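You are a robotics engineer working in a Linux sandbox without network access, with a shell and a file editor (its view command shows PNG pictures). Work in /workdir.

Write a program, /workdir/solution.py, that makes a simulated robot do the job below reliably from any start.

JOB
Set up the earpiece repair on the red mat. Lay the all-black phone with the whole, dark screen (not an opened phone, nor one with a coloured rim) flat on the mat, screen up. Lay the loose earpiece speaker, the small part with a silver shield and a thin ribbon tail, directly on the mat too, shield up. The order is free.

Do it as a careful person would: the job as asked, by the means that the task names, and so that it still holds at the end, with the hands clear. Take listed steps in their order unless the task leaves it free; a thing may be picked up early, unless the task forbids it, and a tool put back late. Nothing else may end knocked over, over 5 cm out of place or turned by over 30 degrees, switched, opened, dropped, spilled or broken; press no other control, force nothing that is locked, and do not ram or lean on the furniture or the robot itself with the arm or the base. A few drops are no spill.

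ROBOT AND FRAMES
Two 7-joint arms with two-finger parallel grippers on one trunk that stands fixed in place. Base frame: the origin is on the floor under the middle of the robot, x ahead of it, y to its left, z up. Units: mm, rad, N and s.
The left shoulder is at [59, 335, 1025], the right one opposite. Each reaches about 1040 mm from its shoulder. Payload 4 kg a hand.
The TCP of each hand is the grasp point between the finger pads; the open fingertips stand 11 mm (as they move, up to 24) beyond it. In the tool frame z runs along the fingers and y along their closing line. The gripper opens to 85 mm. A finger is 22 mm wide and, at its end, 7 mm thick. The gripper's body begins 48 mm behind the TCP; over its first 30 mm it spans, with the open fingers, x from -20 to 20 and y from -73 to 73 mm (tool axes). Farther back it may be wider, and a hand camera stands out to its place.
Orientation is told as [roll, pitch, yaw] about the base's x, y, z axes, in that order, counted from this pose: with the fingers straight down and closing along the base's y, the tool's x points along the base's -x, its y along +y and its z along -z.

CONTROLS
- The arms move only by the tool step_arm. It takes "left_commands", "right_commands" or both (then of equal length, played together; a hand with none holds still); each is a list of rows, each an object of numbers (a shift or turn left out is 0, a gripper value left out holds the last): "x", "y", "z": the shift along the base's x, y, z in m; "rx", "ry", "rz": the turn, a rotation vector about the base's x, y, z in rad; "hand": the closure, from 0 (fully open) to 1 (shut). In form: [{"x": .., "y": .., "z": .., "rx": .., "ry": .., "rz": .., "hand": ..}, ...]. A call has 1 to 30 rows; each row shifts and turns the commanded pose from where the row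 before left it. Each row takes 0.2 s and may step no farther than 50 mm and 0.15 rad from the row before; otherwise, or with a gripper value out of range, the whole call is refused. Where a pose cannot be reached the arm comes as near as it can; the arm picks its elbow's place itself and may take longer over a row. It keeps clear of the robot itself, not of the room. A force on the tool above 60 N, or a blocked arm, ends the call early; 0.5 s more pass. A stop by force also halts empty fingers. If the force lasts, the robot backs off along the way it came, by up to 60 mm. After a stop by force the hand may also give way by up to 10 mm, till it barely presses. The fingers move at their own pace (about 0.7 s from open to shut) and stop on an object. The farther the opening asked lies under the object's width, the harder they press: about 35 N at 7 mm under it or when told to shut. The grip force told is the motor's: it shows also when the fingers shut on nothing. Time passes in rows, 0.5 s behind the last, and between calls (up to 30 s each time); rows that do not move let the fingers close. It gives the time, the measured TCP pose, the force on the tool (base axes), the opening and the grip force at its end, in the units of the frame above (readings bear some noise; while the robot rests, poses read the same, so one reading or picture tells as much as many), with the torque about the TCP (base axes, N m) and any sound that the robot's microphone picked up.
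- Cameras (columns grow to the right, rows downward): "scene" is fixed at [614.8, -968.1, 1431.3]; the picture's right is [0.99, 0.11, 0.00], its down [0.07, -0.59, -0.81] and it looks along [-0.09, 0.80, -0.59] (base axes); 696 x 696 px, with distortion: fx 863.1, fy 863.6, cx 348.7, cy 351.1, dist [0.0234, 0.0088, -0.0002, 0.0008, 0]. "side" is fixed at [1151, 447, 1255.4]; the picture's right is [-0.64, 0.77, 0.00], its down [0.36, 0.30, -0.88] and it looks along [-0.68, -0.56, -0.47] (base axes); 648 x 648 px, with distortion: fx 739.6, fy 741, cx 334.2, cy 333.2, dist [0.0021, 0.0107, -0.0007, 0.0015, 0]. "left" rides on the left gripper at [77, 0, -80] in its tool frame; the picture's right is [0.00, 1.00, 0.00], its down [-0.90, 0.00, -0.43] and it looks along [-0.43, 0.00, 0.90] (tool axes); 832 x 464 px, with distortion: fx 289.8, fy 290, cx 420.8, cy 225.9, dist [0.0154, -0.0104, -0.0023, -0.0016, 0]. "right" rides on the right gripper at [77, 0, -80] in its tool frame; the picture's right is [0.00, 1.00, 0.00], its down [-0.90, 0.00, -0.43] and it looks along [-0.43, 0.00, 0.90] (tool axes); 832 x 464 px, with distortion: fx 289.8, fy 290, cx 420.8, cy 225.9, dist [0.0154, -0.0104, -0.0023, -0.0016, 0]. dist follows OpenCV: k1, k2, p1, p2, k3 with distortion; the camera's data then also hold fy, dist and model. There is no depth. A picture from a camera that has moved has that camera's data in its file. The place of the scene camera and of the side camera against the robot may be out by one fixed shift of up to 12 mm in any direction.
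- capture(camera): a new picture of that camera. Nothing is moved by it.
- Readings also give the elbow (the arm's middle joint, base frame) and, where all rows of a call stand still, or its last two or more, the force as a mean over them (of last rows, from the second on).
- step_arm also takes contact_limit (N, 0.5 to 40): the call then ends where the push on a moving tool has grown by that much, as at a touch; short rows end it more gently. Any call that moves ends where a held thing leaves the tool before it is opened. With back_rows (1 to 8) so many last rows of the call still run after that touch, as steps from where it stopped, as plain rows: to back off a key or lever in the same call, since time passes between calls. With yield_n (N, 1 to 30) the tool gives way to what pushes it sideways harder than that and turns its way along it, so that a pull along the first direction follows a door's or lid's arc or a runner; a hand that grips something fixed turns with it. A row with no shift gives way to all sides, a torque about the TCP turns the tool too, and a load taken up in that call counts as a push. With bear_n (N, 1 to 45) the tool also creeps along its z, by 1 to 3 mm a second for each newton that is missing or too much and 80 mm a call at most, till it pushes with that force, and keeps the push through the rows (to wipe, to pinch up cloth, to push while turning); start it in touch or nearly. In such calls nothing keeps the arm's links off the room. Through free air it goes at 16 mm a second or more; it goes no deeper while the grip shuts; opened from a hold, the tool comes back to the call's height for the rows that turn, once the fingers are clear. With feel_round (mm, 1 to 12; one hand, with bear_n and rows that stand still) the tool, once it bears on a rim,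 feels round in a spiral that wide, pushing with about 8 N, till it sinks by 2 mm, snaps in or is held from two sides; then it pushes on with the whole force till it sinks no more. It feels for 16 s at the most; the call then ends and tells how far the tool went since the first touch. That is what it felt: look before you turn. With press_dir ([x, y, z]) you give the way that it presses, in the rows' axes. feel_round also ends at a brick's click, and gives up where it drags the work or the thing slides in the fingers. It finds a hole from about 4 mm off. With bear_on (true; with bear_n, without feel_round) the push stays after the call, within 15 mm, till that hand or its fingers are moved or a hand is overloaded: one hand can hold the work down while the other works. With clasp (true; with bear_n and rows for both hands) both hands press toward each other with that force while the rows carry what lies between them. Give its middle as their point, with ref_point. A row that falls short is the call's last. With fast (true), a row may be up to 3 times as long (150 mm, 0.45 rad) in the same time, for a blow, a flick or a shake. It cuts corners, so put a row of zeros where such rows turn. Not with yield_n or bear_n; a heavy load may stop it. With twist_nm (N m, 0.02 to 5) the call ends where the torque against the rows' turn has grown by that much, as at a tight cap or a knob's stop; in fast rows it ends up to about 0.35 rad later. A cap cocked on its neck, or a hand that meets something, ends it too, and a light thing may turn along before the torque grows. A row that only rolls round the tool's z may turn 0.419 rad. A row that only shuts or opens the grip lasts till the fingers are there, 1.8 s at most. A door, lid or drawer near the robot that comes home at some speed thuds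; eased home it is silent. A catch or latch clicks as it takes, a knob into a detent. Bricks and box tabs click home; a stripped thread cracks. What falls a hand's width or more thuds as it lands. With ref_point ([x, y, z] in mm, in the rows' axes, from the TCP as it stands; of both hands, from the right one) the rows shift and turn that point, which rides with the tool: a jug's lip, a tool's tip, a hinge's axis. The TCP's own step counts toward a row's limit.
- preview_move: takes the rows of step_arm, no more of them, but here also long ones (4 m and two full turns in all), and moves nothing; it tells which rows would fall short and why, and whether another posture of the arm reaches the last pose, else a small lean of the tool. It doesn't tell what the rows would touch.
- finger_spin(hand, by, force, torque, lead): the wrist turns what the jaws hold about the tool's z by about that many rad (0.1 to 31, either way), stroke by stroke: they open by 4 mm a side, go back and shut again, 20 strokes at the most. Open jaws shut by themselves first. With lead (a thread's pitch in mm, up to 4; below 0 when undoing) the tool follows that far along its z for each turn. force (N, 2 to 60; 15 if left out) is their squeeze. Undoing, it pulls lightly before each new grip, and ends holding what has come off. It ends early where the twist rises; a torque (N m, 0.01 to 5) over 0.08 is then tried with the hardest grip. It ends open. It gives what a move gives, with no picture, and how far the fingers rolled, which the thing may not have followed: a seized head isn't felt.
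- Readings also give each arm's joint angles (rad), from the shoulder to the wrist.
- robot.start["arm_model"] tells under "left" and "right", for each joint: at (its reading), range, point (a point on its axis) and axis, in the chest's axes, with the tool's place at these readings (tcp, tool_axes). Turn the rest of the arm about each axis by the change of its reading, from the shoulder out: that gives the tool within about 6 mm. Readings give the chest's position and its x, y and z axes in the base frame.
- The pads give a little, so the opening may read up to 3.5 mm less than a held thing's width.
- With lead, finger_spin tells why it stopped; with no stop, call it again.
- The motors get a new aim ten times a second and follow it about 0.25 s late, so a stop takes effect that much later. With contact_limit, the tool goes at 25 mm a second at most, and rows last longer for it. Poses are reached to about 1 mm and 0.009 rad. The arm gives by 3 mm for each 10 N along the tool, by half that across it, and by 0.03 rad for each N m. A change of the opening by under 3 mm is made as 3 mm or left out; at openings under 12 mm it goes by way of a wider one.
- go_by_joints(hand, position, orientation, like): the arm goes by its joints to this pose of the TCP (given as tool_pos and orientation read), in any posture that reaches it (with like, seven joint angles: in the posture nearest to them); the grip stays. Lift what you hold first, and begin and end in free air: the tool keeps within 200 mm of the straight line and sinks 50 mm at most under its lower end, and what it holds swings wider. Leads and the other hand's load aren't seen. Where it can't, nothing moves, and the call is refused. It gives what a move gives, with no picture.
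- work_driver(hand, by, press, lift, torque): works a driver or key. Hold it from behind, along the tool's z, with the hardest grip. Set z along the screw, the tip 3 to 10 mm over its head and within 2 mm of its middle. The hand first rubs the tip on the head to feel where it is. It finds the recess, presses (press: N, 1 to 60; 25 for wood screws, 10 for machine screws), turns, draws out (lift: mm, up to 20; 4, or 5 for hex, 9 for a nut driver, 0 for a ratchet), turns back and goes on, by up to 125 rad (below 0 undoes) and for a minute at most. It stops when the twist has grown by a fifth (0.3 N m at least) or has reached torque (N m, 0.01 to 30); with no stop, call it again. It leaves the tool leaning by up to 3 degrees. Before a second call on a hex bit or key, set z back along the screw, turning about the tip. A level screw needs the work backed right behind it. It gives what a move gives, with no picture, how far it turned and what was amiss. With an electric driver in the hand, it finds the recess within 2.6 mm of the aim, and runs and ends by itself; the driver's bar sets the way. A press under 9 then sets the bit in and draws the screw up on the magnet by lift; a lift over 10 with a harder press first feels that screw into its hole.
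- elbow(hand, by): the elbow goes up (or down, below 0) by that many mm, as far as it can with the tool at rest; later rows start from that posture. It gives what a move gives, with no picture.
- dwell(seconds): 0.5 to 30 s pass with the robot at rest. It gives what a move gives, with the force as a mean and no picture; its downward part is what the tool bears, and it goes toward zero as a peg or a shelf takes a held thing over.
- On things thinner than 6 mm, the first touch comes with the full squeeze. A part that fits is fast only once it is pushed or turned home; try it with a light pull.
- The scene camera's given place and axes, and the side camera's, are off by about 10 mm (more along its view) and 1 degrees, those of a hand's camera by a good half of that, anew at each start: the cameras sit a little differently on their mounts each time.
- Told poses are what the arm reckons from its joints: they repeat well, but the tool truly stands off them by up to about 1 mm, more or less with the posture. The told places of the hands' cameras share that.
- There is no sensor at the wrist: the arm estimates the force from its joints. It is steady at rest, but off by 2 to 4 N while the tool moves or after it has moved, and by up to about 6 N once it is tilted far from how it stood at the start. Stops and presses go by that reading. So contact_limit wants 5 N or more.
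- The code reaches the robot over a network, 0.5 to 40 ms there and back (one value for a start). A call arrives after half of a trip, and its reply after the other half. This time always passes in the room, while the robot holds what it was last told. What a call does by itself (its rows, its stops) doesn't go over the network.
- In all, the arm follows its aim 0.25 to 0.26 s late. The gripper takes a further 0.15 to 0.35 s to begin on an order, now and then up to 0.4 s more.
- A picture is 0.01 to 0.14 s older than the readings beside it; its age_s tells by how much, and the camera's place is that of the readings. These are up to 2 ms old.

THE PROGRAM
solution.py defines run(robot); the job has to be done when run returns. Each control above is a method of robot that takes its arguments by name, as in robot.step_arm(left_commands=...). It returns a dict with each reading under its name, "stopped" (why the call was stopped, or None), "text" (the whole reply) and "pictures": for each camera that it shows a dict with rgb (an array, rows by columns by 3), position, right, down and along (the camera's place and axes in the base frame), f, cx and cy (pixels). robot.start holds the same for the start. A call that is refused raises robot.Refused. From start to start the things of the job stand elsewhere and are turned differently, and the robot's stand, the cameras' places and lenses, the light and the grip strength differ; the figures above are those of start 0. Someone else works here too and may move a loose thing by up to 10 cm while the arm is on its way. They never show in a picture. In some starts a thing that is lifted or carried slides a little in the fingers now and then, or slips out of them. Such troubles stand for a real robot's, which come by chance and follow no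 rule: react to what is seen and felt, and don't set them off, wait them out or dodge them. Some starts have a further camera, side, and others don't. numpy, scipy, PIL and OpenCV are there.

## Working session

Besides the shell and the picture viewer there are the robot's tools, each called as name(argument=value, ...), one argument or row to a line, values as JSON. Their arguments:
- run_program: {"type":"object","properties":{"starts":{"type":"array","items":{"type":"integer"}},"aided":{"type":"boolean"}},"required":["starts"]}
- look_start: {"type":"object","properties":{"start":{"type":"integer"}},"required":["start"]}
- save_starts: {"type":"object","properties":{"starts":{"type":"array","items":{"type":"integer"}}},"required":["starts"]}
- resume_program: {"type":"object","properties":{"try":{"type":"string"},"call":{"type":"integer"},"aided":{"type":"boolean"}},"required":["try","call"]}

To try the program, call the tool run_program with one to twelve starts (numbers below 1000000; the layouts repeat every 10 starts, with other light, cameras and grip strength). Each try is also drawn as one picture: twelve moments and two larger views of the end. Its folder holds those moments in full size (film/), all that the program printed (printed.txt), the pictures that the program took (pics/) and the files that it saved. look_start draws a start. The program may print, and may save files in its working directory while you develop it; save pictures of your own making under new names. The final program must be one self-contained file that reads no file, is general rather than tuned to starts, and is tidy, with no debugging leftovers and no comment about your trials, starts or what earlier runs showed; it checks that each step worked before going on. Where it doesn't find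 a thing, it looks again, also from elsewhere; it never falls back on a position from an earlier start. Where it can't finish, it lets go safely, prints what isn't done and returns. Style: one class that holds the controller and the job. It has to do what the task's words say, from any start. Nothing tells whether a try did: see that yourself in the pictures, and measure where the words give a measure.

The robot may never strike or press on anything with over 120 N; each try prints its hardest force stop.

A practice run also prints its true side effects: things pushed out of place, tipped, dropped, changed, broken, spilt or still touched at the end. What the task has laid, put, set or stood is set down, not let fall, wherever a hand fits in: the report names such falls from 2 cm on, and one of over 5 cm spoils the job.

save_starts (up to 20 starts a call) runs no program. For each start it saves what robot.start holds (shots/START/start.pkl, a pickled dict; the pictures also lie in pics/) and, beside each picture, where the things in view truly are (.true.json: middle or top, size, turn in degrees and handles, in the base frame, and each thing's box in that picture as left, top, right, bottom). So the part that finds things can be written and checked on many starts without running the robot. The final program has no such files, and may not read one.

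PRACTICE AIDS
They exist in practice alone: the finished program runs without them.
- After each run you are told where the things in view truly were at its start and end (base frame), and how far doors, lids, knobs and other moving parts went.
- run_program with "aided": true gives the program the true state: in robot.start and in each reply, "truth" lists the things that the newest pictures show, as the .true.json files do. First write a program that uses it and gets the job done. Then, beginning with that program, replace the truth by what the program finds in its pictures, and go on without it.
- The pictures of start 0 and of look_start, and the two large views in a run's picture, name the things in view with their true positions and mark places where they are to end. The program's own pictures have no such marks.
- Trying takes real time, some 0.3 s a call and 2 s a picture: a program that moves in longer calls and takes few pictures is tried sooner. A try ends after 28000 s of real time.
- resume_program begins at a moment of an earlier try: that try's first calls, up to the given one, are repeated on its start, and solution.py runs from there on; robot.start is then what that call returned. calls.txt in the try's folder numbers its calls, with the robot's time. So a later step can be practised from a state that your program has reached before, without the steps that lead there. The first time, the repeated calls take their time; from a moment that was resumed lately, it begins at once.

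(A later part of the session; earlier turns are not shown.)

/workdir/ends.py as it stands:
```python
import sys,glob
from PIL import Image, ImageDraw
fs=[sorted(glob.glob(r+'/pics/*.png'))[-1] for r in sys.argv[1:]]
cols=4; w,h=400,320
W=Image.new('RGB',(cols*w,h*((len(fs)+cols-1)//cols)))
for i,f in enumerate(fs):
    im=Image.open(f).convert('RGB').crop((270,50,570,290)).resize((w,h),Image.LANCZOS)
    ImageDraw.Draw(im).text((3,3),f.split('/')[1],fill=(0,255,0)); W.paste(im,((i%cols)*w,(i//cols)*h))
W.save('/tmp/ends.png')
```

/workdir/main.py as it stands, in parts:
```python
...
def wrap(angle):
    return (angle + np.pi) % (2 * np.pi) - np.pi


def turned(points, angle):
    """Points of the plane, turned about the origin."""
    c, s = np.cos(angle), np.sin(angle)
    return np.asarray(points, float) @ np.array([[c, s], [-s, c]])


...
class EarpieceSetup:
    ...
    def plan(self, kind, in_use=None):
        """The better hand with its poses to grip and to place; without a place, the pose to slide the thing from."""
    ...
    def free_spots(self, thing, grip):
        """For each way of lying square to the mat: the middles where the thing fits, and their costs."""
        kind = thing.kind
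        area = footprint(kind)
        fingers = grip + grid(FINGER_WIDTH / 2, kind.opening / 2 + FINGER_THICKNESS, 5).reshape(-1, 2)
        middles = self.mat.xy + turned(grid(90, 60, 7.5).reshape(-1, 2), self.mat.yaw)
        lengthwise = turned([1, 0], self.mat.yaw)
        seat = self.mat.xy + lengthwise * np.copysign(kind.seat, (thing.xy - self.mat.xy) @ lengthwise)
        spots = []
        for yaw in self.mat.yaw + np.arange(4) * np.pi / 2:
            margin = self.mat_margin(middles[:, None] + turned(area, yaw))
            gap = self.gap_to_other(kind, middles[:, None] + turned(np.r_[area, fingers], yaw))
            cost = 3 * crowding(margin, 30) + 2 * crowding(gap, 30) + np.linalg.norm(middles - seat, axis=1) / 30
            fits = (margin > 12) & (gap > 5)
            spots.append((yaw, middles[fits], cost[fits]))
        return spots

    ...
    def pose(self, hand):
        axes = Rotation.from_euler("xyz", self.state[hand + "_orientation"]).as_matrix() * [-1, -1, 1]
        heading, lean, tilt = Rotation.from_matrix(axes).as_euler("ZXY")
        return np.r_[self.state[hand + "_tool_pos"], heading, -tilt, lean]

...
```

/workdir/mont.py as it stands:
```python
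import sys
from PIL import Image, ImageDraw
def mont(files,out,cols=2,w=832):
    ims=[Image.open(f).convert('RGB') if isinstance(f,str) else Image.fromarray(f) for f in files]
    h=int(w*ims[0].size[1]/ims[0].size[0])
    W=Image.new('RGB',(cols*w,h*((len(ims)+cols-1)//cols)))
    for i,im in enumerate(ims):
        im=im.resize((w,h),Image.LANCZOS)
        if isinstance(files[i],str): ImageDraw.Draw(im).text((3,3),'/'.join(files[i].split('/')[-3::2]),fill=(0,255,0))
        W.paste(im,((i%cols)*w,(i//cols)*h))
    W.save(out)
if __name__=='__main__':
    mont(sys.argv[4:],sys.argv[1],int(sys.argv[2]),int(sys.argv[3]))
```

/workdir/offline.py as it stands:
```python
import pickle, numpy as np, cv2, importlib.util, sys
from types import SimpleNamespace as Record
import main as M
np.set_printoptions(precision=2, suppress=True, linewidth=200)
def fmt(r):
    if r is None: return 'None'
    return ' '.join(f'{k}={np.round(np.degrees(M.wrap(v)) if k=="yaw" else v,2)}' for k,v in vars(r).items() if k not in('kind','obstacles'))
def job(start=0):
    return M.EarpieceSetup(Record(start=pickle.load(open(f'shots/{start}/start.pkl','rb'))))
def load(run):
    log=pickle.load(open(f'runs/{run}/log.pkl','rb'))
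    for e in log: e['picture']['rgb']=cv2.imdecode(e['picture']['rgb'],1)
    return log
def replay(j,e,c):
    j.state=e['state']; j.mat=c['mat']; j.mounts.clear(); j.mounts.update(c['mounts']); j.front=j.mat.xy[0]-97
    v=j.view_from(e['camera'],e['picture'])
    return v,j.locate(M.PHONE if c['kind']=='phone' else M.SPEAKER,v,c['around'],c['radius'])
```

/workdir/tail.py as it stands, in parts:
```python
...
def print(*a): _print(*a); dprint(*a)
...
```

View /tmp/ends.png

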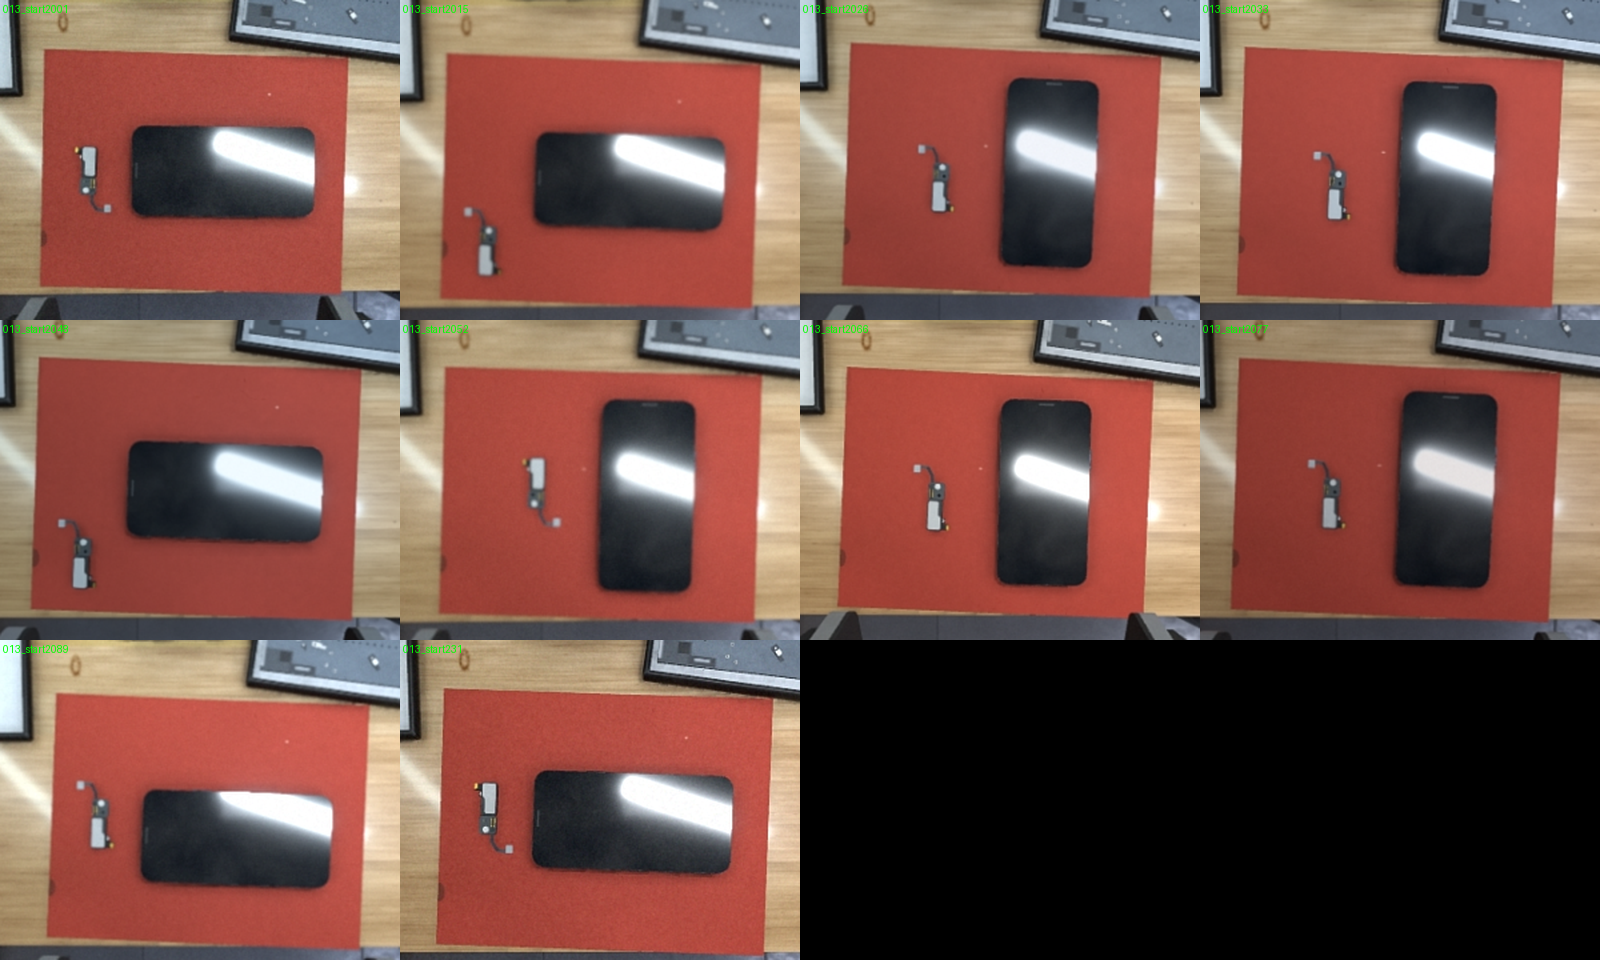

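```bash
cd /workdir && python - <<'EOF'
s=open('main.py').read()
s=s.replace("""            fits = (margin > 12) & (gap > 5)
""","""            cost += 2 * abs(np.cos(yaw - self.mat.yaw))  # laid across the mat, it leaves more room for the other thing
            fits = (margin > 12) & (gap > 5)
""")
open('main.py','w').write(s)
EOF
grep -v '# DEV' main.py > clean.py; awk 'length>120' clean.py; grep -n -i "start\b\|trial\|debug\|open(\|pickle\|TODO" clean.py | cut -c1-140
cat > t10.py <<'EOF'
from offline import *
for run in sys.argv[1:]:
    log=load(run); j=job(); e=[e for e in log if e['calls']][0]; j.seen={}
    for c in e['calls']:
        v,r=replay(j,e,c); j.seen[c['kind']]=r
    s=''
    for kind in (M.PHONE,M.SPEAKER):
        h,p=j.plan(kind); t=j.seen[kind.name]; turn=p.place[3]-p.pose[3]
        t.xy=p.place[:2]-M.turned(p.pose[:2]-t.xy,turn); t.yaw+=turn
        s+=f' | {h} at {(t.xy-j.mat.xy).round()} yaw {np.degrees(M.wrap(t.yaw)):.0f} turn {np.degrees(turn):.0f} tilt {np.degrees(p.place[4]):.0f}'
    print(run,s)
EOF
python t10.py 013_start231 013_start2015 013_start2026 013_start2033 013_start2048 013_start2052 013_start2077 013_start2089 010_start4
python - <<'EOF'
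import ast
src=open('/workdir/clean.py').read(); t=ast.parse(src)
names=[n.id for n in ast.walk(t) if isinstance(n,ast.Name) and isinstance(n.ctx,ast.Load)]+[n.attr for n in ast.walk(t) if isinstance(n,ast.Attribute)]
for f in ast.walk(t):
    if isinstance(f,ast.FunctionDef):
        if f.name not in names and f.name not in('__init__',): print('unused def',f.name)
        st={n.id for n in ast.walk(f) if isinstance(n,ast.Name) and isinstance(n.ctx,ast.Store)}|{a.arg for a in f.args.args}
        ld={n.id for n in ast.walk(f) if isinstance(n,ast.Name) and isinstance(n.ctx,ast.Load)}
        if st-ld-{'_','self'}: print(f.name,st-ld-{'_','self'})
for n in t.body:
    if isinstance(n,ast.Assign):
        for x in ast.walk(n.targets[0]):
            if isinstance(x,ast.Name) and x.id not in names: print('unused const',x.id)
EOF
```

```text
131:        self.state = robot.start
471:        start = self.pose(hand)
472:        if np.linalg.norm(goal[:2] - start[:2]) > 40 or np.abs(goal[3:] - start[3:]).max() > 0.25:
473:            for pose in (start, goal):
485:        start = self.pose(hand)
486:        way = goal - start
488:        poses = np.array([start] + [self.pulled_in(hand, start + way * k / count, 2) for k in range(1, count + 1)])
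636:        start = np.r_[guess.xy, guess.z, guess.yaw, guess.size, self.mounts[outlines[0][0].camera]]
644:            weighted = [robust(e, scale) * 6 / np.sqrt(len(e)) for e in errors(start + change * spread)]
650:        x = start + change * spread
665:        pictures = self.robot.start["pictures"]
881:        start = np.r_[xy, yaw * 20]
882:        x = minimize(lambda x: -sum(likeness(x)), start, method="Nelder-Mead",
883:                     options={"initial_simplex": np.r_[[start], start + np.eye(3)], "xatol": 0.1, "fatol": 0.01}).x
013_start231  | right at [ -1. -37.] yaw -2 turn -92 tilt 14 | left at [ 2. 45.] yaw 178 turn 37 tilt 14
013_start2015  | right at [ -2. -37.] yaw -3 turn -92 tilt 14 | left at [ 2. 52.] yaw -3 turn -10 tilt 14
013_start2026  | right at [ -2. -37.] yaw -2 turn -92 tilt 23 | left at [-5. 53.] yaw -2 turn 37 tilt 14
013_start2033  | right at [ -2. -37.] yaw -2 turn -92 tilt 23 | left at [-5. 53.] yaw -2 turn 19 tilt 14
013_start2048  | right at [ -1. -37.] yaw -2 turn -92 tilt 14 | left at [ 2. 52.] yaw -2 turn 1 tilt 14
013_start2052  | right at [ -2. -37.] yaw -2 turn -92 tilt 23 | left at [ 2. 45.] yaw 178 turn -67 tilt 20
013_start2077  | right at [ -2. -37.] yaw -2 turn -92 tilt 23 | left at [-5. 53.] yaw -2 turn 42 tilt 14
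013_start2089  | right at [ -1. -37.] yaw -2 turn -92 tilt 14 | left at [ 2. 52.] yaw -2 turn 14 tilt 14
010_start4  | right at [ -1. -37.] yaw -2 turn -92 tilt 14 | left at [ 2. 45.] yaw 178 turn 97 tilt 14
score {'grey'}
```

```bash
cd /workdir && cp clean.py solution.py && python -c "import solution" && md5sum solution.py
```

```text
90e7c8df6be27f9d189d4a72a2b93a99  solution.py
```

run_program(
  starts=[31410,27181,16182,14143,57724,66945,41876,73207,98128,50509],
)

```text
start 31410: the program ran to its end; ended at 157 s after 81 calls; force stops 0; side effects: none; picture: runs/014_start31410/film.png
truly, at the start (base frame, mm): black phone middle [740.0, -210.0, 753.0], turned 0.0 degrees; red silicone mat middle [749.0, 15.0, 751.0], turned -92.0 degrees; shielded earpiece speaker middle [677.0, 195.0, 752.0], turned -160.0 degrees; black phone display middle [740.0, -210.0, 757.0], turned 0.0 degrees; small glue cap middle [725.0, -371.0, 751.0], turned -90.0 degrees; black phone side button middle [776.0, -182.0, 753.0], slid to -0.0 (shut 0.0, open 1.0); squeezed glue tube middle [798.0, -406.0, 757.0], turned -90.0 degrees; denim rag middle [715.0, 538.0, 762.0], its own corners [[626.0, 636.0, 740.0], [655.0, 422.0, 752.0], [801.0, 440.0, 767.0], [770.0, 655.0, 767.0]], 100% lying open; right white box middle [892.0, -368.0, 778.0], turned -93.0 degrees; removed phone display middle [924.0, -331.0, 807.0], turned -128.0 degrees; small bracket middle [872.0, -115.0, 757.0], turned -145.0 degrees; grey display backplate middle [887.0, -100.0, 756.0], turned -97.0 degrees; screw tray middle [888.0, -103.0, 755.0], turned -98.0 degrees; red capped screwdriver swivel middle [931.0, -259.0, 760.0], turned to 0.0 degrees (shut 0.0, open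 360.0); black work pad middle [832.0, 502.0, 758.0], turned -90.0 degrees; small bracket middle [896.0, -95.0, 757.0], turned -95.0 degrees
truly, at the end (base frame, mm): black phone middle [748.0, -22.0, 755.0], turned -92.0 degrees; red silicone mat middle [749.0, 15.0, 751.0], turned -92.0 degrees; shielded earpiece speaker middle [749.0, 59.0, 754.0], turned 178.0 degrees; small glue cap middle [725.0, -371.0, 751.0], turned -90.0 degrees; denim rag middle [715.0, 538.0, 762.0], its own corners [[626.0, 636.0, 740.0], [655.0, 422.0, 752.0], [801.0, 440.0, 767.0], [770.0, 655.0, 767.0]], 100% lying open; squeezed glue tube middle [798.0, -406.0, 757.0], turned -90.0 degrees; black work pad middle [832.0, 502.0, 758.0], turned -90.0 degrees; teal opening lever middle [869.0, -406.0, 756.0], turned -3.0 degrees; teal card holder middle [874.0, -386.0, 757.0], turned -93.0 degrees; right white box middle [892.0, -368.0, 778.0], turned -93.0 degrees; pink pick middle [892.0, -380.0, 761.0], turned -28.0 degrees
truly, parts that move: black phone side button slides from 0 (shut) to 1 (open) mm: -0 at the start, -0 to -0 on the way, -0 at the end; red capped screwdriver swivel turns from 0 (shut) to 360 (open) degrees: 0 at the start, 0 to 0 on the way, 0 at the end; grey pliers arm turns from 0 (shut) to 6 (open) degrees: -0 at the start, -0 to -0 on the way, -0 at the end
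Done: the phone and the speaker lie on the mat.

start 27181: the program ran to its end; ended at 153 s after 81 calls; force stops 0; side effects: none; picture: runs/014_start27181/film.png
truly, at the start (base frame, mm): black phone middle [690.0, -210.0, 753.0], turned 0.0 degrees; red silicone mat middle [699.0, 14.0, 751.0], turned -92.0 degrees; shielded earpiece speaker middle [682.0, 226.0, 752.0], turned 140.0 degrees; denim rag middle [665.0, 538.0, 762.0], its own corners [[576.0, 636.0, 740.0], [605.0, 422.0, 752.0], [751.0, 440.0, 767.0], [720.0, 655.0, 767.0]], 100% lying open; black phone display middle [690.0, -210.0, 757.0], turned 0.0 degrees; left foam tray middle [848.0, 201.0, 755.0], turned -89.0 degrees; black work pad middle [782.0, 502.0, 758.0], turned -91.0 degrees; opened phone middle [873.0, 347.0, 770.0], turned -105.0 degrees; small glue cap middle [675.0, -371.0, 751.0], turned -90.0 degrees; camera module middle [888.0, 202.0, 758.0], turned -80.0 degrees; purple film scrap middle [890.0, 176.0, 755.0], turned -86.0 degrees; pink film strip middle [873.0, 125.0, 753.0], turned -88.0 degrees; black flex cable middle [915.0, 197.0, 756.0], turned -90.0 degrees; pink film strip middle [888.0, 118.0, 754.0], turned -88.0 degrees; squeezed glue tube middle [748.0, -406.0, 757.0], turned -90.0 degrees; pink film strip middle [903.0, 118.0, 754.0], turned -88.0 degrees
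truly, at the end (base frame, mm): black phone middle [697.0, -22.0, 755.0], turned -92.0 degrees; red silicone mat middle [699.0, 14.0, 751.0], turned -92.0 degrees; shielded earpiece speaker middle [699.0, 58.0, 754.0], turned 176.0 degrees; small glue cap middle [675.0, -371.0, 751.0], turned -90.0 degrees; denim rag middle [665.0, 538.0, 762.0], its own corners [[576.0, 636.0, 740.0], [605.0, 422.0, 752.0], [751.0, 440.0, 767.0], [720.0, 655.0, 767.0]], 100% lying open; squeezed glue tube middle [748.0, -406.0, 757.0], turned -90.0 degrees; black work pad middle [782.0, 502.0, 758.0], turned -91.0 degrees; brass wool ball middle [814.0, -361.0, 760.0], turned -90.0 degrees; teal opening lever middle [819.0, -406.0, 756.0], turned -3.0 degrees; teal card holder middle [824.0, -386.0, 757.0], turned -93.0 degrees; right white box middle [842.0, -369.0, 778.0], turned -93.0 degrees; pink pick middle [842.0, -380.0, 761.0], turned -28.0 degrees; removed phone display middle [874.0, -331.0, 807.0], turned -128.0 degrees; purple pick case middle [862.0, -392.0, 758.0], turned -93.0 degrees; opened phone middle [873.0, 347.0, 770.0], turned -105.0 degrees; blue test board middle [873.0, -506.0, 757.0], turned -45.0 degrees
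truly, parts that move: grey pliers arm turns from 0 (shut) to 6 (open) degrees: -0 at the start, -0 to -0 on the way, -0 at the end; black phone side button slides from 0 (shut) to 1 (open) mm: -0 at the start, -0 to -0 on the way, -0 at the end; red capped screwdriver swivel turns from 0 (shut) to 360 (open) degrees: 0 at the start, 0 to 0 on the way, 0 at the end
Done: the phone and the speaker lie on the mat.

start 16182: the program ran to its end; ended at 156 s after 81 calls; force stops 0; side effects: none; picture: runs/014_start16182/film.png
truly, at the start (base frame, mm): black phone middle [790.0, -210.0, 753.0], turned 0.0 degrees; red silicone mat middle [799.0, 15.0, 751.0], turned -92.0 degrees; shielded earpiece speaker middle [721.0, 202.0, 752.0], turned -115.0 degrees; small glue cap middle [775.0, -371.0, 751.0], turned -90.0 degrees; black phone display middle [790.0, -210.0, 757.0], turned 0.0 degrees; black phone side button middle [826.0, -182.0, 753.0], slid to -0.0 (shut 0.0, open 1.0); squeezed glue tube middle [848.0, -406.0, 757.0], turned -90.0 degrees; right white box middle [942.0, -368.0, 778.0], turned -93.0 degrees
truly, at the end (base frame, mm): black phone middle [800.0, -24.0, 755.0], turned -92.0 degrees; red silicone mat middle [799.0, 15.0, 751.0], turned -92.0 degrees; shielded earpiece speaker middle [801.0, 59.0, 754.0], turned 178.0 degrees; small glue cap middle [775.0, -371.0, 751.0], turned -90.0 degrees; denim rag middle [765.0, 538.0, 762.0], its own corners [[676.0, 636.0, 740.0], [705.0, 422.0, 752.0], [851.0, 440.0, 767.0], [820.0, 655.0, 767.0]], 100% lying open; squeezed glue tube middle [848.0, -406.0, 757.0], turned -90.0 degrees; black work pad middle [882.0, 502.0, 758.0], turned -90.0 degrees
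truly, parts that move: black phone side button slides from 0 (shut) to 1 (open) mm: -0 at the start, -0 to -0 on the way, -0 at the end; grey pliers arm turns from 0 (shut) to 6 (open) degrees: -0 at the start, -0 to -0 on the way, -0 at the end; red capped screwdriver swivel turns from 0 (shut) to 360 (open) degrees: 0 at the start, 0 to 0 on the way, 0 at the end
Done: the phone and the speaker lie on the mat.

start 14143: the program ran to its end; ended at 156 s after 80 calls; force stops 0; side effects: none; picture: runs/014_start14143/film.png
truly, at the start (base frame, mm): black phone middle [790.0, -210.0, 753.0], turned 0.0 degrees; red silicone mat middle [799.0, 14.0, 751.0], turned -92.0 degrees; shielded earpiece speaker middle [789.0, 241.0, 752.0], turned -19.0 degrees
truly, at the end (base frame, mm): black phone middle [798.0, -24.0, 755.0], turned -92.0 degrees; red silicone mat middle [799.0, 14.0, 751.0], turned -92.0 degrees; shielded earpiece speaker middle [793.0, 68.0, 754.0], turned -2.0 degrees; small glue cap middle [775.0, -371.0, 751.0], turned -90.0 degrees; denim rag middle [765.0, 538.0, 762.0], its own corners [[676.0, 636.0, 740.0], [705.0, 422.0, 752.0], [851.0, 440.0, 767.0], [820.0, 655.0, 767.0]], 100% lying open; squeezed glue tube middle [848.0, -406.0, 757.0], turned -90.0 degrees; black work pad middle [882.0, 502.0, 758.0], turned -91.0 degrees
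truly, parts that move: grey pliers arm turns from 0 (shut) to 6 (open) degrees: -0 at the start, -0 to -0 on the way, -0 at the end; black phone side button slides from 0 (shut) to 1 (open) mm: -0 at the start, -0 to -0 on the way, -0 at the end; red capped screwdriver swivel turns from 0 (shut) to 360 (open) degrees: 0 at the start, 0 to 0 on the way, 0 at the end
Done: the phone and the speaker lie on the mat.

start 57724: the program ran to its end; ended at 154 s after 80 calls; force stops 0; side effects: none; picture: runs/014_start57724/film.png
truly, at the start (base frame, mm): black phone middle [740.0, -210.0, 753.0], turned 0.0 degrees; red silicone mat middle [749.0, 15.0, 751.0], turned -92.0 degrees; shielded earpiece speaker middle [715.0, 185.0, 752.0], turned 82.0 degrees; black phone display middle [740.0, -210.0, 757.0], turned 0.0 degrees; black phone side button middle [776.0, -182.0, 753.0], slid to -0.0 (shut 0.0, open 1.0); small glue cap middle [725.0, -371.0, 751.0], turned -90.0 degrees; squeezed glue tube middle [798.0, -406.0, 757.0], turned -90.0 degrees
truly, at the end (base frame, mm): black phone middle [750.0, -25.0, 755.0], turned -91.0 degrees; red silicone mat middle [749.0, 15.0, 751.0], turned -92.0 degrees; shielded earpiece speaker middle [751.0, 58.0, 754.0], turned 178.0 degrees; small glue cap middle [725.0, -371.0, 751.0], turned -90.0 degrees; denim rag middle [715.0, 538.0, 762.0], its own corners [[626.0, 636.0, 740.0], [655.0, 422.0, 752.0], [801.0, 440.0, 767.0], [770.0, 655.0, 767.0]], 100% lying open; squeezed glue tube middle [798.0, -406.0, 757.0], turned -90.0 degrees; black work pad middle [832.0, 502.0, 758.0], turned -90.0 degrees; teal opening lever middle [869.0, -406.0, 756.0], turned -3.0 degrees; teal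 card holder middle [874.0, -386.0, 757.0], turned -93.0 degrees; right white box middle [892.0, -368.0, 778.0], turned -93.0 degrees; pink pick middle [892.0, -380.0, 761.0], turned -28.0 degrees
truly, parts that move: black phone side button slides from 0 (shut) to 1 (open) mm: -0 at the start, -0 to -0 on the way, -0 at the end; grey pliers arm turns from 0 (shut) to 6 (open) degrees: -0 at the start, -0 to -0 on the way, -0 at the end; red capped screwdriver swivel turns from 0 (shut) to 360 (open) degrees: 0 at the start, 0 to 0 on the way, 0 at the end
Done: the phone and the speaker lie on the mat.

start 66945: the program ran to its end; ended at 155 s after 80 calls; force stops 0; side effects: none; picture: runs/014_start66945/film.png
truly, at the start (base frame, mm): black phone middle [690.0, -210.0, 753.0], turned 0.0 degrees; red silicone mat middle [699.0, 14.0, 751.0], turned -92.0 degrees; shielded earpiece speaker middle [660.0, 179.0, 752.0], turned 9.0 degrees; black phone display middle [690.0, -210.0, 757.0], turned 0.0 degrees; black phone side button middle [726.0, -182.0, 753.0], slid to -0.0 (shut 0.0, open 1.0); small glue cap middle [675.0, -371.0, 751.0], turned -90.0 degrees; small bracket middle [822.0, -115.0, 757.0], turned -145.0 degrees; squeezed glue tube middle [748.0, -406.0, 757.0], turned -90.0 degrees; grey display backplate middle [837.0, -100.0, 756.0], turned -97.0 degrees; screw tray middle [838.0, -103.0, 755.0], turned -98.0 degrees; small bracket middle [835.0, -71.0, 757.0], turned -105.0 degrees; small bracket middle [846.0, -95.0, 757.0], turned -95.0 degrees; small bracket middle [844.0, -73.0, 757.0], turned -35.0 degrees; small bracket middle [854.0, -104.0, 757.0], turned -105.0 degrees; small bracket middle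 [842.0, -57.0, 757.0], turned -80.0 degrees; speaker grille middle [867.0, -140.0, 756.0], turned -98.0 degrees
truly, at the end (base frame, mm): black phone middle [697.0, -22.0, 755.0], turned -92.0 degrees; red silicone mat middle [699.0, 14.0, 751.0], turned -92.0 degrees; shielded earpiece speaker middle [699.0, 67.0, 754.0], turned -1.0 degrees; small glue cap middle [675.0, -371.0, 751.0], turned -90.0 degrees; denim rag middle [665.0, 538.0, 762.0], its own corners [[576.0, 636.0, 740.0], [605.0, 422.0, 752.0], [751.0, 440.0, 767.0], [720.0, 655.0, 767.0]], 100% lying open; squeezed glue tube middle [748.0, -406.0, 757.0], turned -90.0 degrees; black work pad middle [782.0, 502.0, 758.0], turned -91.0 degrees; teal opening lever middle [819.0, -406.0, 756.0], turned -3.0 degrees; teal card holder middle [824.0, -386.0, 757.0], turned -93.0 degrees; right white box middle [842.0, -369.0, 778.0], turned -93.0 degrees; pink pick middle [842.0, -380.0, 761.0], turned -28.0 degrees; removed phone display middle [874.0, -331.0, 807.0], turned -128.0 degrees; purple pick case middle [862.0, -392.0, 758.0], turned -93.0 degrees; opened phone middle [873.0, 347.0, 770.0], turned -105.0 degrees; blue test board middle [873.0, -506.0, 757.0], turned -45.0 degrees
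truly, parts that move: black phone side button slides from 0 (shut) to 1 (open) mm: -0 at the start, -0 to -0 on the way, -0 at the end; grey pliers arm turns from 0 (shut) to 6 (open) degrees: -0 at the start, -0 to -0 on the way, -0 at the end; red capped screwdriver swivel turns from 0 (shut) to 360 (open) degrees: 0 at the start, 0 to 0 on the way, 0 at the end
Done: the phone and the speaker lie on the mat.

start 41876: the program ran to its end; ended at 189 s after 99 calls; force stops 0; side effects: none; picture: runs/014_start41876/film.png
truly, at the start (base frame, mm): black phone middle [790.0, -210.0, 753.0], turned 0.0 degrees; red silicone mat middle [799.0, 15.0, 751.0], turned -92.0 degrees; shielded earpiece speaker middle [726.0, 208.0, 752.0], turned -37.0 degrees; black phone display middle [790.0, -210.0, 757.0], turned 0.0 degrees; small glue cap middle [775.0, -371.0, 751.0], turned -90.0 degrees; black phone side button middle [826.0, -182.0, 753.0], slid to -0.0 (shut 0.0, open 1.0)
truly, at the end (base frame, mm): black phone middle [798.0, -22.0, 755.0], turned -91.0 degrees; red silicone mat middle [799.0, 15.0, 751.0], turned -92.0 degrees; shielded earpiece speaker middle [796.0, 77.0, 754.0], turned -15.0 degrees; small glue cap middle [775.0, -371.0, 751.0], turned -90.0 degrees; denim rag middle [765.0, 538.0, 762.0], its own corners [[676.0, 636.0, 740.0], [705.0, 422.0, 752.0], [851.0, 440.0, 767.0], [820.0, 655.0, 767.0]], 100% lying open; squeezed glue tube middle [848.0, -406.0, 757.0], turned -90.0 degrees; black work pad middle [882.0, 502.0, 758.0], turned -90.0 degrees
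truly, parts that move: black phone side button slides from 0 (shut) to 1 (open) mm: -0 at the start, -0 to -0 on the way, -0 at the end; grey pliers arm turns from 0 (shut) to 6 (open) degrees: -0 at the start, -0 to -0 on the way, -0 at the end; red capped screwdriver swivel turns from 0 (shut) to 360 (open) degrees: 0 at the start, 0 to 0 on the way, 0 at the end
Setback: stopped in row 8 (right hand): the held thing left the tool; the commanded pose is now the measured one
Setback: stopped in row 14 (left hand): the held thing left the tool; the commanded pose is now the measured one
Done: the phone and the speaker lie on the mat.

start 73207: the program ran to its end; ended at 153 s after 81 calls; force stops 0; side effects: none; picture: runs/014_start73207/film.png
truly, at the start (base frame, mm): black phone middle [790.0, -210.0, 753.0], turned 0.0 degrees; red silicone mat middle [799.0, 14.0, 751.0], turned -92.0 degrees; shielded earpiece speaker middle [743.0, 208.0, 752.0], turned -43.0 degrees; black phone display middle [790.0, -210.0, 757.0], turned 0.0 degrees; small glue cap middle [775.0, -371.0, 751.0], turned -90.0 degrees; black phone side button middle [826.0, -182.0, 753.0], slid to -0.0 (shut 0.0, open 1.0); squeezed glue tube middle [848.0, -406.0, 757.0], turned -90.0 degrees; right white box middle [942.0, -369.0, 778.0], turned -93.0 degrees; small bracket middle [922.0, -115.0, 757.0], turned -145.0 degrees; removed phone display middle [974.0, -331.0, 807.0], turned -128.0 degrees; grey display backplate middle [937.0, -100.0, 756.0], turned -97.0 degrees; screw tray middle [938.0, -103.0, 755.0], turned -98.0 degrees
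truly, at the end (base frame, mm): black phone middle [799.0, -23.0, 755.0], turned -92.0 degrees; red silicone mat middle [799.0, 14.0, 751.0], turned -92.0 degrees; shielded earpiece speaker middle [793.0, 66.0, 754.0], turned -2.0 degrees; small glue cap middle [775.0, -371.0, 751.0], turned -90.0 degrees; denim rag middle [765.0, 538.0, 762.0], its own corners [[676.0, 636.0, 740.0], [705.0, 422.0, 752.0], [851.0, 440.0, 767.0], [820.0, 655.0, 767.0]], 100% lying open; squeezed glue tube middle [848.0, -406.0, 757.0], turned -90.0 degrees; black work pad middle [882.0, 502.0, 758.0], turned -91.0 degrees
truly, parts that move: black phone side button slides from 0 (shut) to 1 (open) mm: -0 at the start, -0 to -0 on the way, -0 at the end; grey pliers arm turns from 0 (shut) to 6 (open) degrees: -0 at the start, -0 to -0 on the way, -0 at the end; red capped screwdriver swivel turns from 0 (shut) to 360 (open) degrees: 0 at the start, 0 to 0 on the way, 0 at the end
Done: the phone and the speaker lie on the mat.

start 98128: the program ran to its end; ended at 150 s after 80 calls; force stops 0; side effects: none; picture: runs/014_start98128/film.png
truly, at the start (base frame, mm): black phone middle [690.0, -210.0, 753.0], turned 0.0 degrees; red silicone mat middle [699.0, 14.0, 751.0], turned -92.0 degrees; shielded earpiece speaker middle [625.0, 197.0, 752.0], turned -1.0 degrees; black phone display middle [690.0, -210.0, 757.0], turned 0.0 degrees; black phone side button middle [726.0, -182.0, 753.0], slid to -0.0 (shut 0.0, open 1.0); small glue cap middle [675.0, -371.0, 751.0], turned -90.0 degrees; squeezed glue tube middle [748.0, -406.0, 757.0], turned -90.0 degrees; small bracket middle [822.0, -115.0, 757.0], turned -145.0 degrees; removed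 phone display middle [874.0, -331.0, 807.0], turned -128.0 degrees; right white box middle [842.0, -369.0, 778.0], turned -93.0 degrees; grey display backplate middle [837.0, -100.0, 756.0], turned -97.0 degrees; screw tray middle [838.0, -103.0, 755.0], turned -98.0 degrees; red capped screwdriver swivel middle [881.0, -259.0, 760.0], turned to 0.0 degrees (shut 0.0, open 360.0); small bracket middle [846.0, -95.0, 757.0], turned -95.0 degrees; speaker grille middle [867.0, -140.0, 756.0], turned -98.0 degrees; small bracket middle [854.0, -104.0, 757.0], turned -105.0 degrees
truly, at the end (base frame, mm): black phone middle [697.0, -23.0, 755.0], turned -92.0 degrees; red silicone mat middle [699.0, 14.0, 751.0], turned -92.0 degrees; shielded earpiece speaker middle [701.0, 66.0, 754.0], turned -1.0 degrees; small glue cap middle [675.0, -371.0, 751.0], turned -90.0 degrees; denim rag middle [665.0, 538.0, 762.0], its own corners [[576.0, 636.0, 740.0], [605.0, 422.0, 752.0], [751.0, 440.0, 767.0], [720.0, 655.0, 767.0]], 100% lying open; squeezed glue tube middle [748.0, -406.0, 757.0], turned -90.0 degrees; black work pad middle [782.0, 502.0, 758.0], turned -91.0 degrees; teal opening lever middle [819.0, -406.0, 756.0], turned -3.0 degrees; teal card holder middle [824.0, -386.0, 757.0], turned -93.0 degrees; right white box middle [842.0, -369.0, 778.0], turned -93.0 degrees; pink pick middle [842.0, -380.0, 761.0], turned -28.0 degrees; removed phone display middle [874.0, -331.0, 807.0], turned -128.0 degrees; purple pick case middle [862.0, -392.0, 758.0], turned -93.0 degrees; opened phone middle [873.0, 347.0, 770.0], turned -105.0 degrees
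truly, parts that move: black phone side button slides from 0 (shut) to 1 (open) mm: -0 at the start, -0 to -0 on the way, -0 at the end; red capped screwdriver swivel turns from 0 (shut) to 360 (open) degrees: 0 at the start, 0 to 0 on the way, 0 at the end; grey pliers arm turns from 0 (shut) to 6 (open) degrees: -0 at the start, -0 to -0 on the way, -0 at the end
Done: the phone and the speaker lie on the mat.

start 50509: the program ran to its end; ended at 177 s after 91 calls; force stops 0; side effects: none; picture: runs/014_start50509/film.png
truly, at the start (base frame, mm): black phone middle [740.0, -260.0, 753.0], turned 0.0 degrees; red silicone mat middle [749.0, -35.0, 751.0], turned -92.0 degrees; shielded earpiece speaker middle [752.0, 184.0, 752.0], turned -14.0 degrees
truly, at the end (base frame, mm): black phone middle [750.0, -74.0, 755.0], turned -92.0 degrees; red silicone mat middle [749.0, -36.0, 751.0], turned -92.0 degrees; shielded earpiece speaker middle [751.0, 12.0, 754.0], turned -2.0 degrees; denim rag middle [715.0, 488.0, 762.0], its own corners [[626.0, 586.0, 740.0], [655.0, 372.0, 752.0], [801.0, 390.0, 767.0], [770.0, 605.0, 767.0]], 100% lying open; small glue cap middle [725.0, -421.0, 751.0], turned -90.0 degrees; squeezed glue tube middle [798.0, -456.0, 757.0], turned -90.0 degrees; black work pad middle [832.0, 452.0, 758.0], turned -90.0 degrees; teal card holder middle [874.0, -436.0, 757.0], turned -93.0 degrees; teal opening lever middle [869.0, -456.0, 756.0], turned -3.0 degrees; right white box middle [892.0, -418.0, 778.0], turned -93.0 degrees; pink pick middle [892.0, -430.0, 761.0], turned -28.0 degrees
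truly, parts that move: black phone side button slides from 0 (shut) to 1 (open) mm: -0 at the start, -0 to -0 on the way, -0 at the end; grey pliers arm turns from 0 (shut) to 6 (open) degrees: -0 at the start, -0 to -0 on the way, -0 at the end; red capped screwdriver swivel turns from 0 (shut) to 360 (open) degrees: 0 at the start, 0 to 0 on the way, 0 at the end
Setback: the speaker is not where it was
Done: the phone and the speaker lie on the mat.
```

```bash
cd /workdir && python ends.py runs/014_*; ls runs/014_start50509/pics/*.png | xargs -n1 basename | tail -12 | tr '\n' ' '; python mont.py /tmp/a.png 3 555 $(ls runs/014_start50509/pics/*.png | tail -8 | head -6)
```

```text
044_right.png 048_right.png 051_right.png 058_right.png 071_right.png 076_left.png 080_left.png 086_left.png 090_left.png 093_left.png 099_left.png 111_left.png 
```

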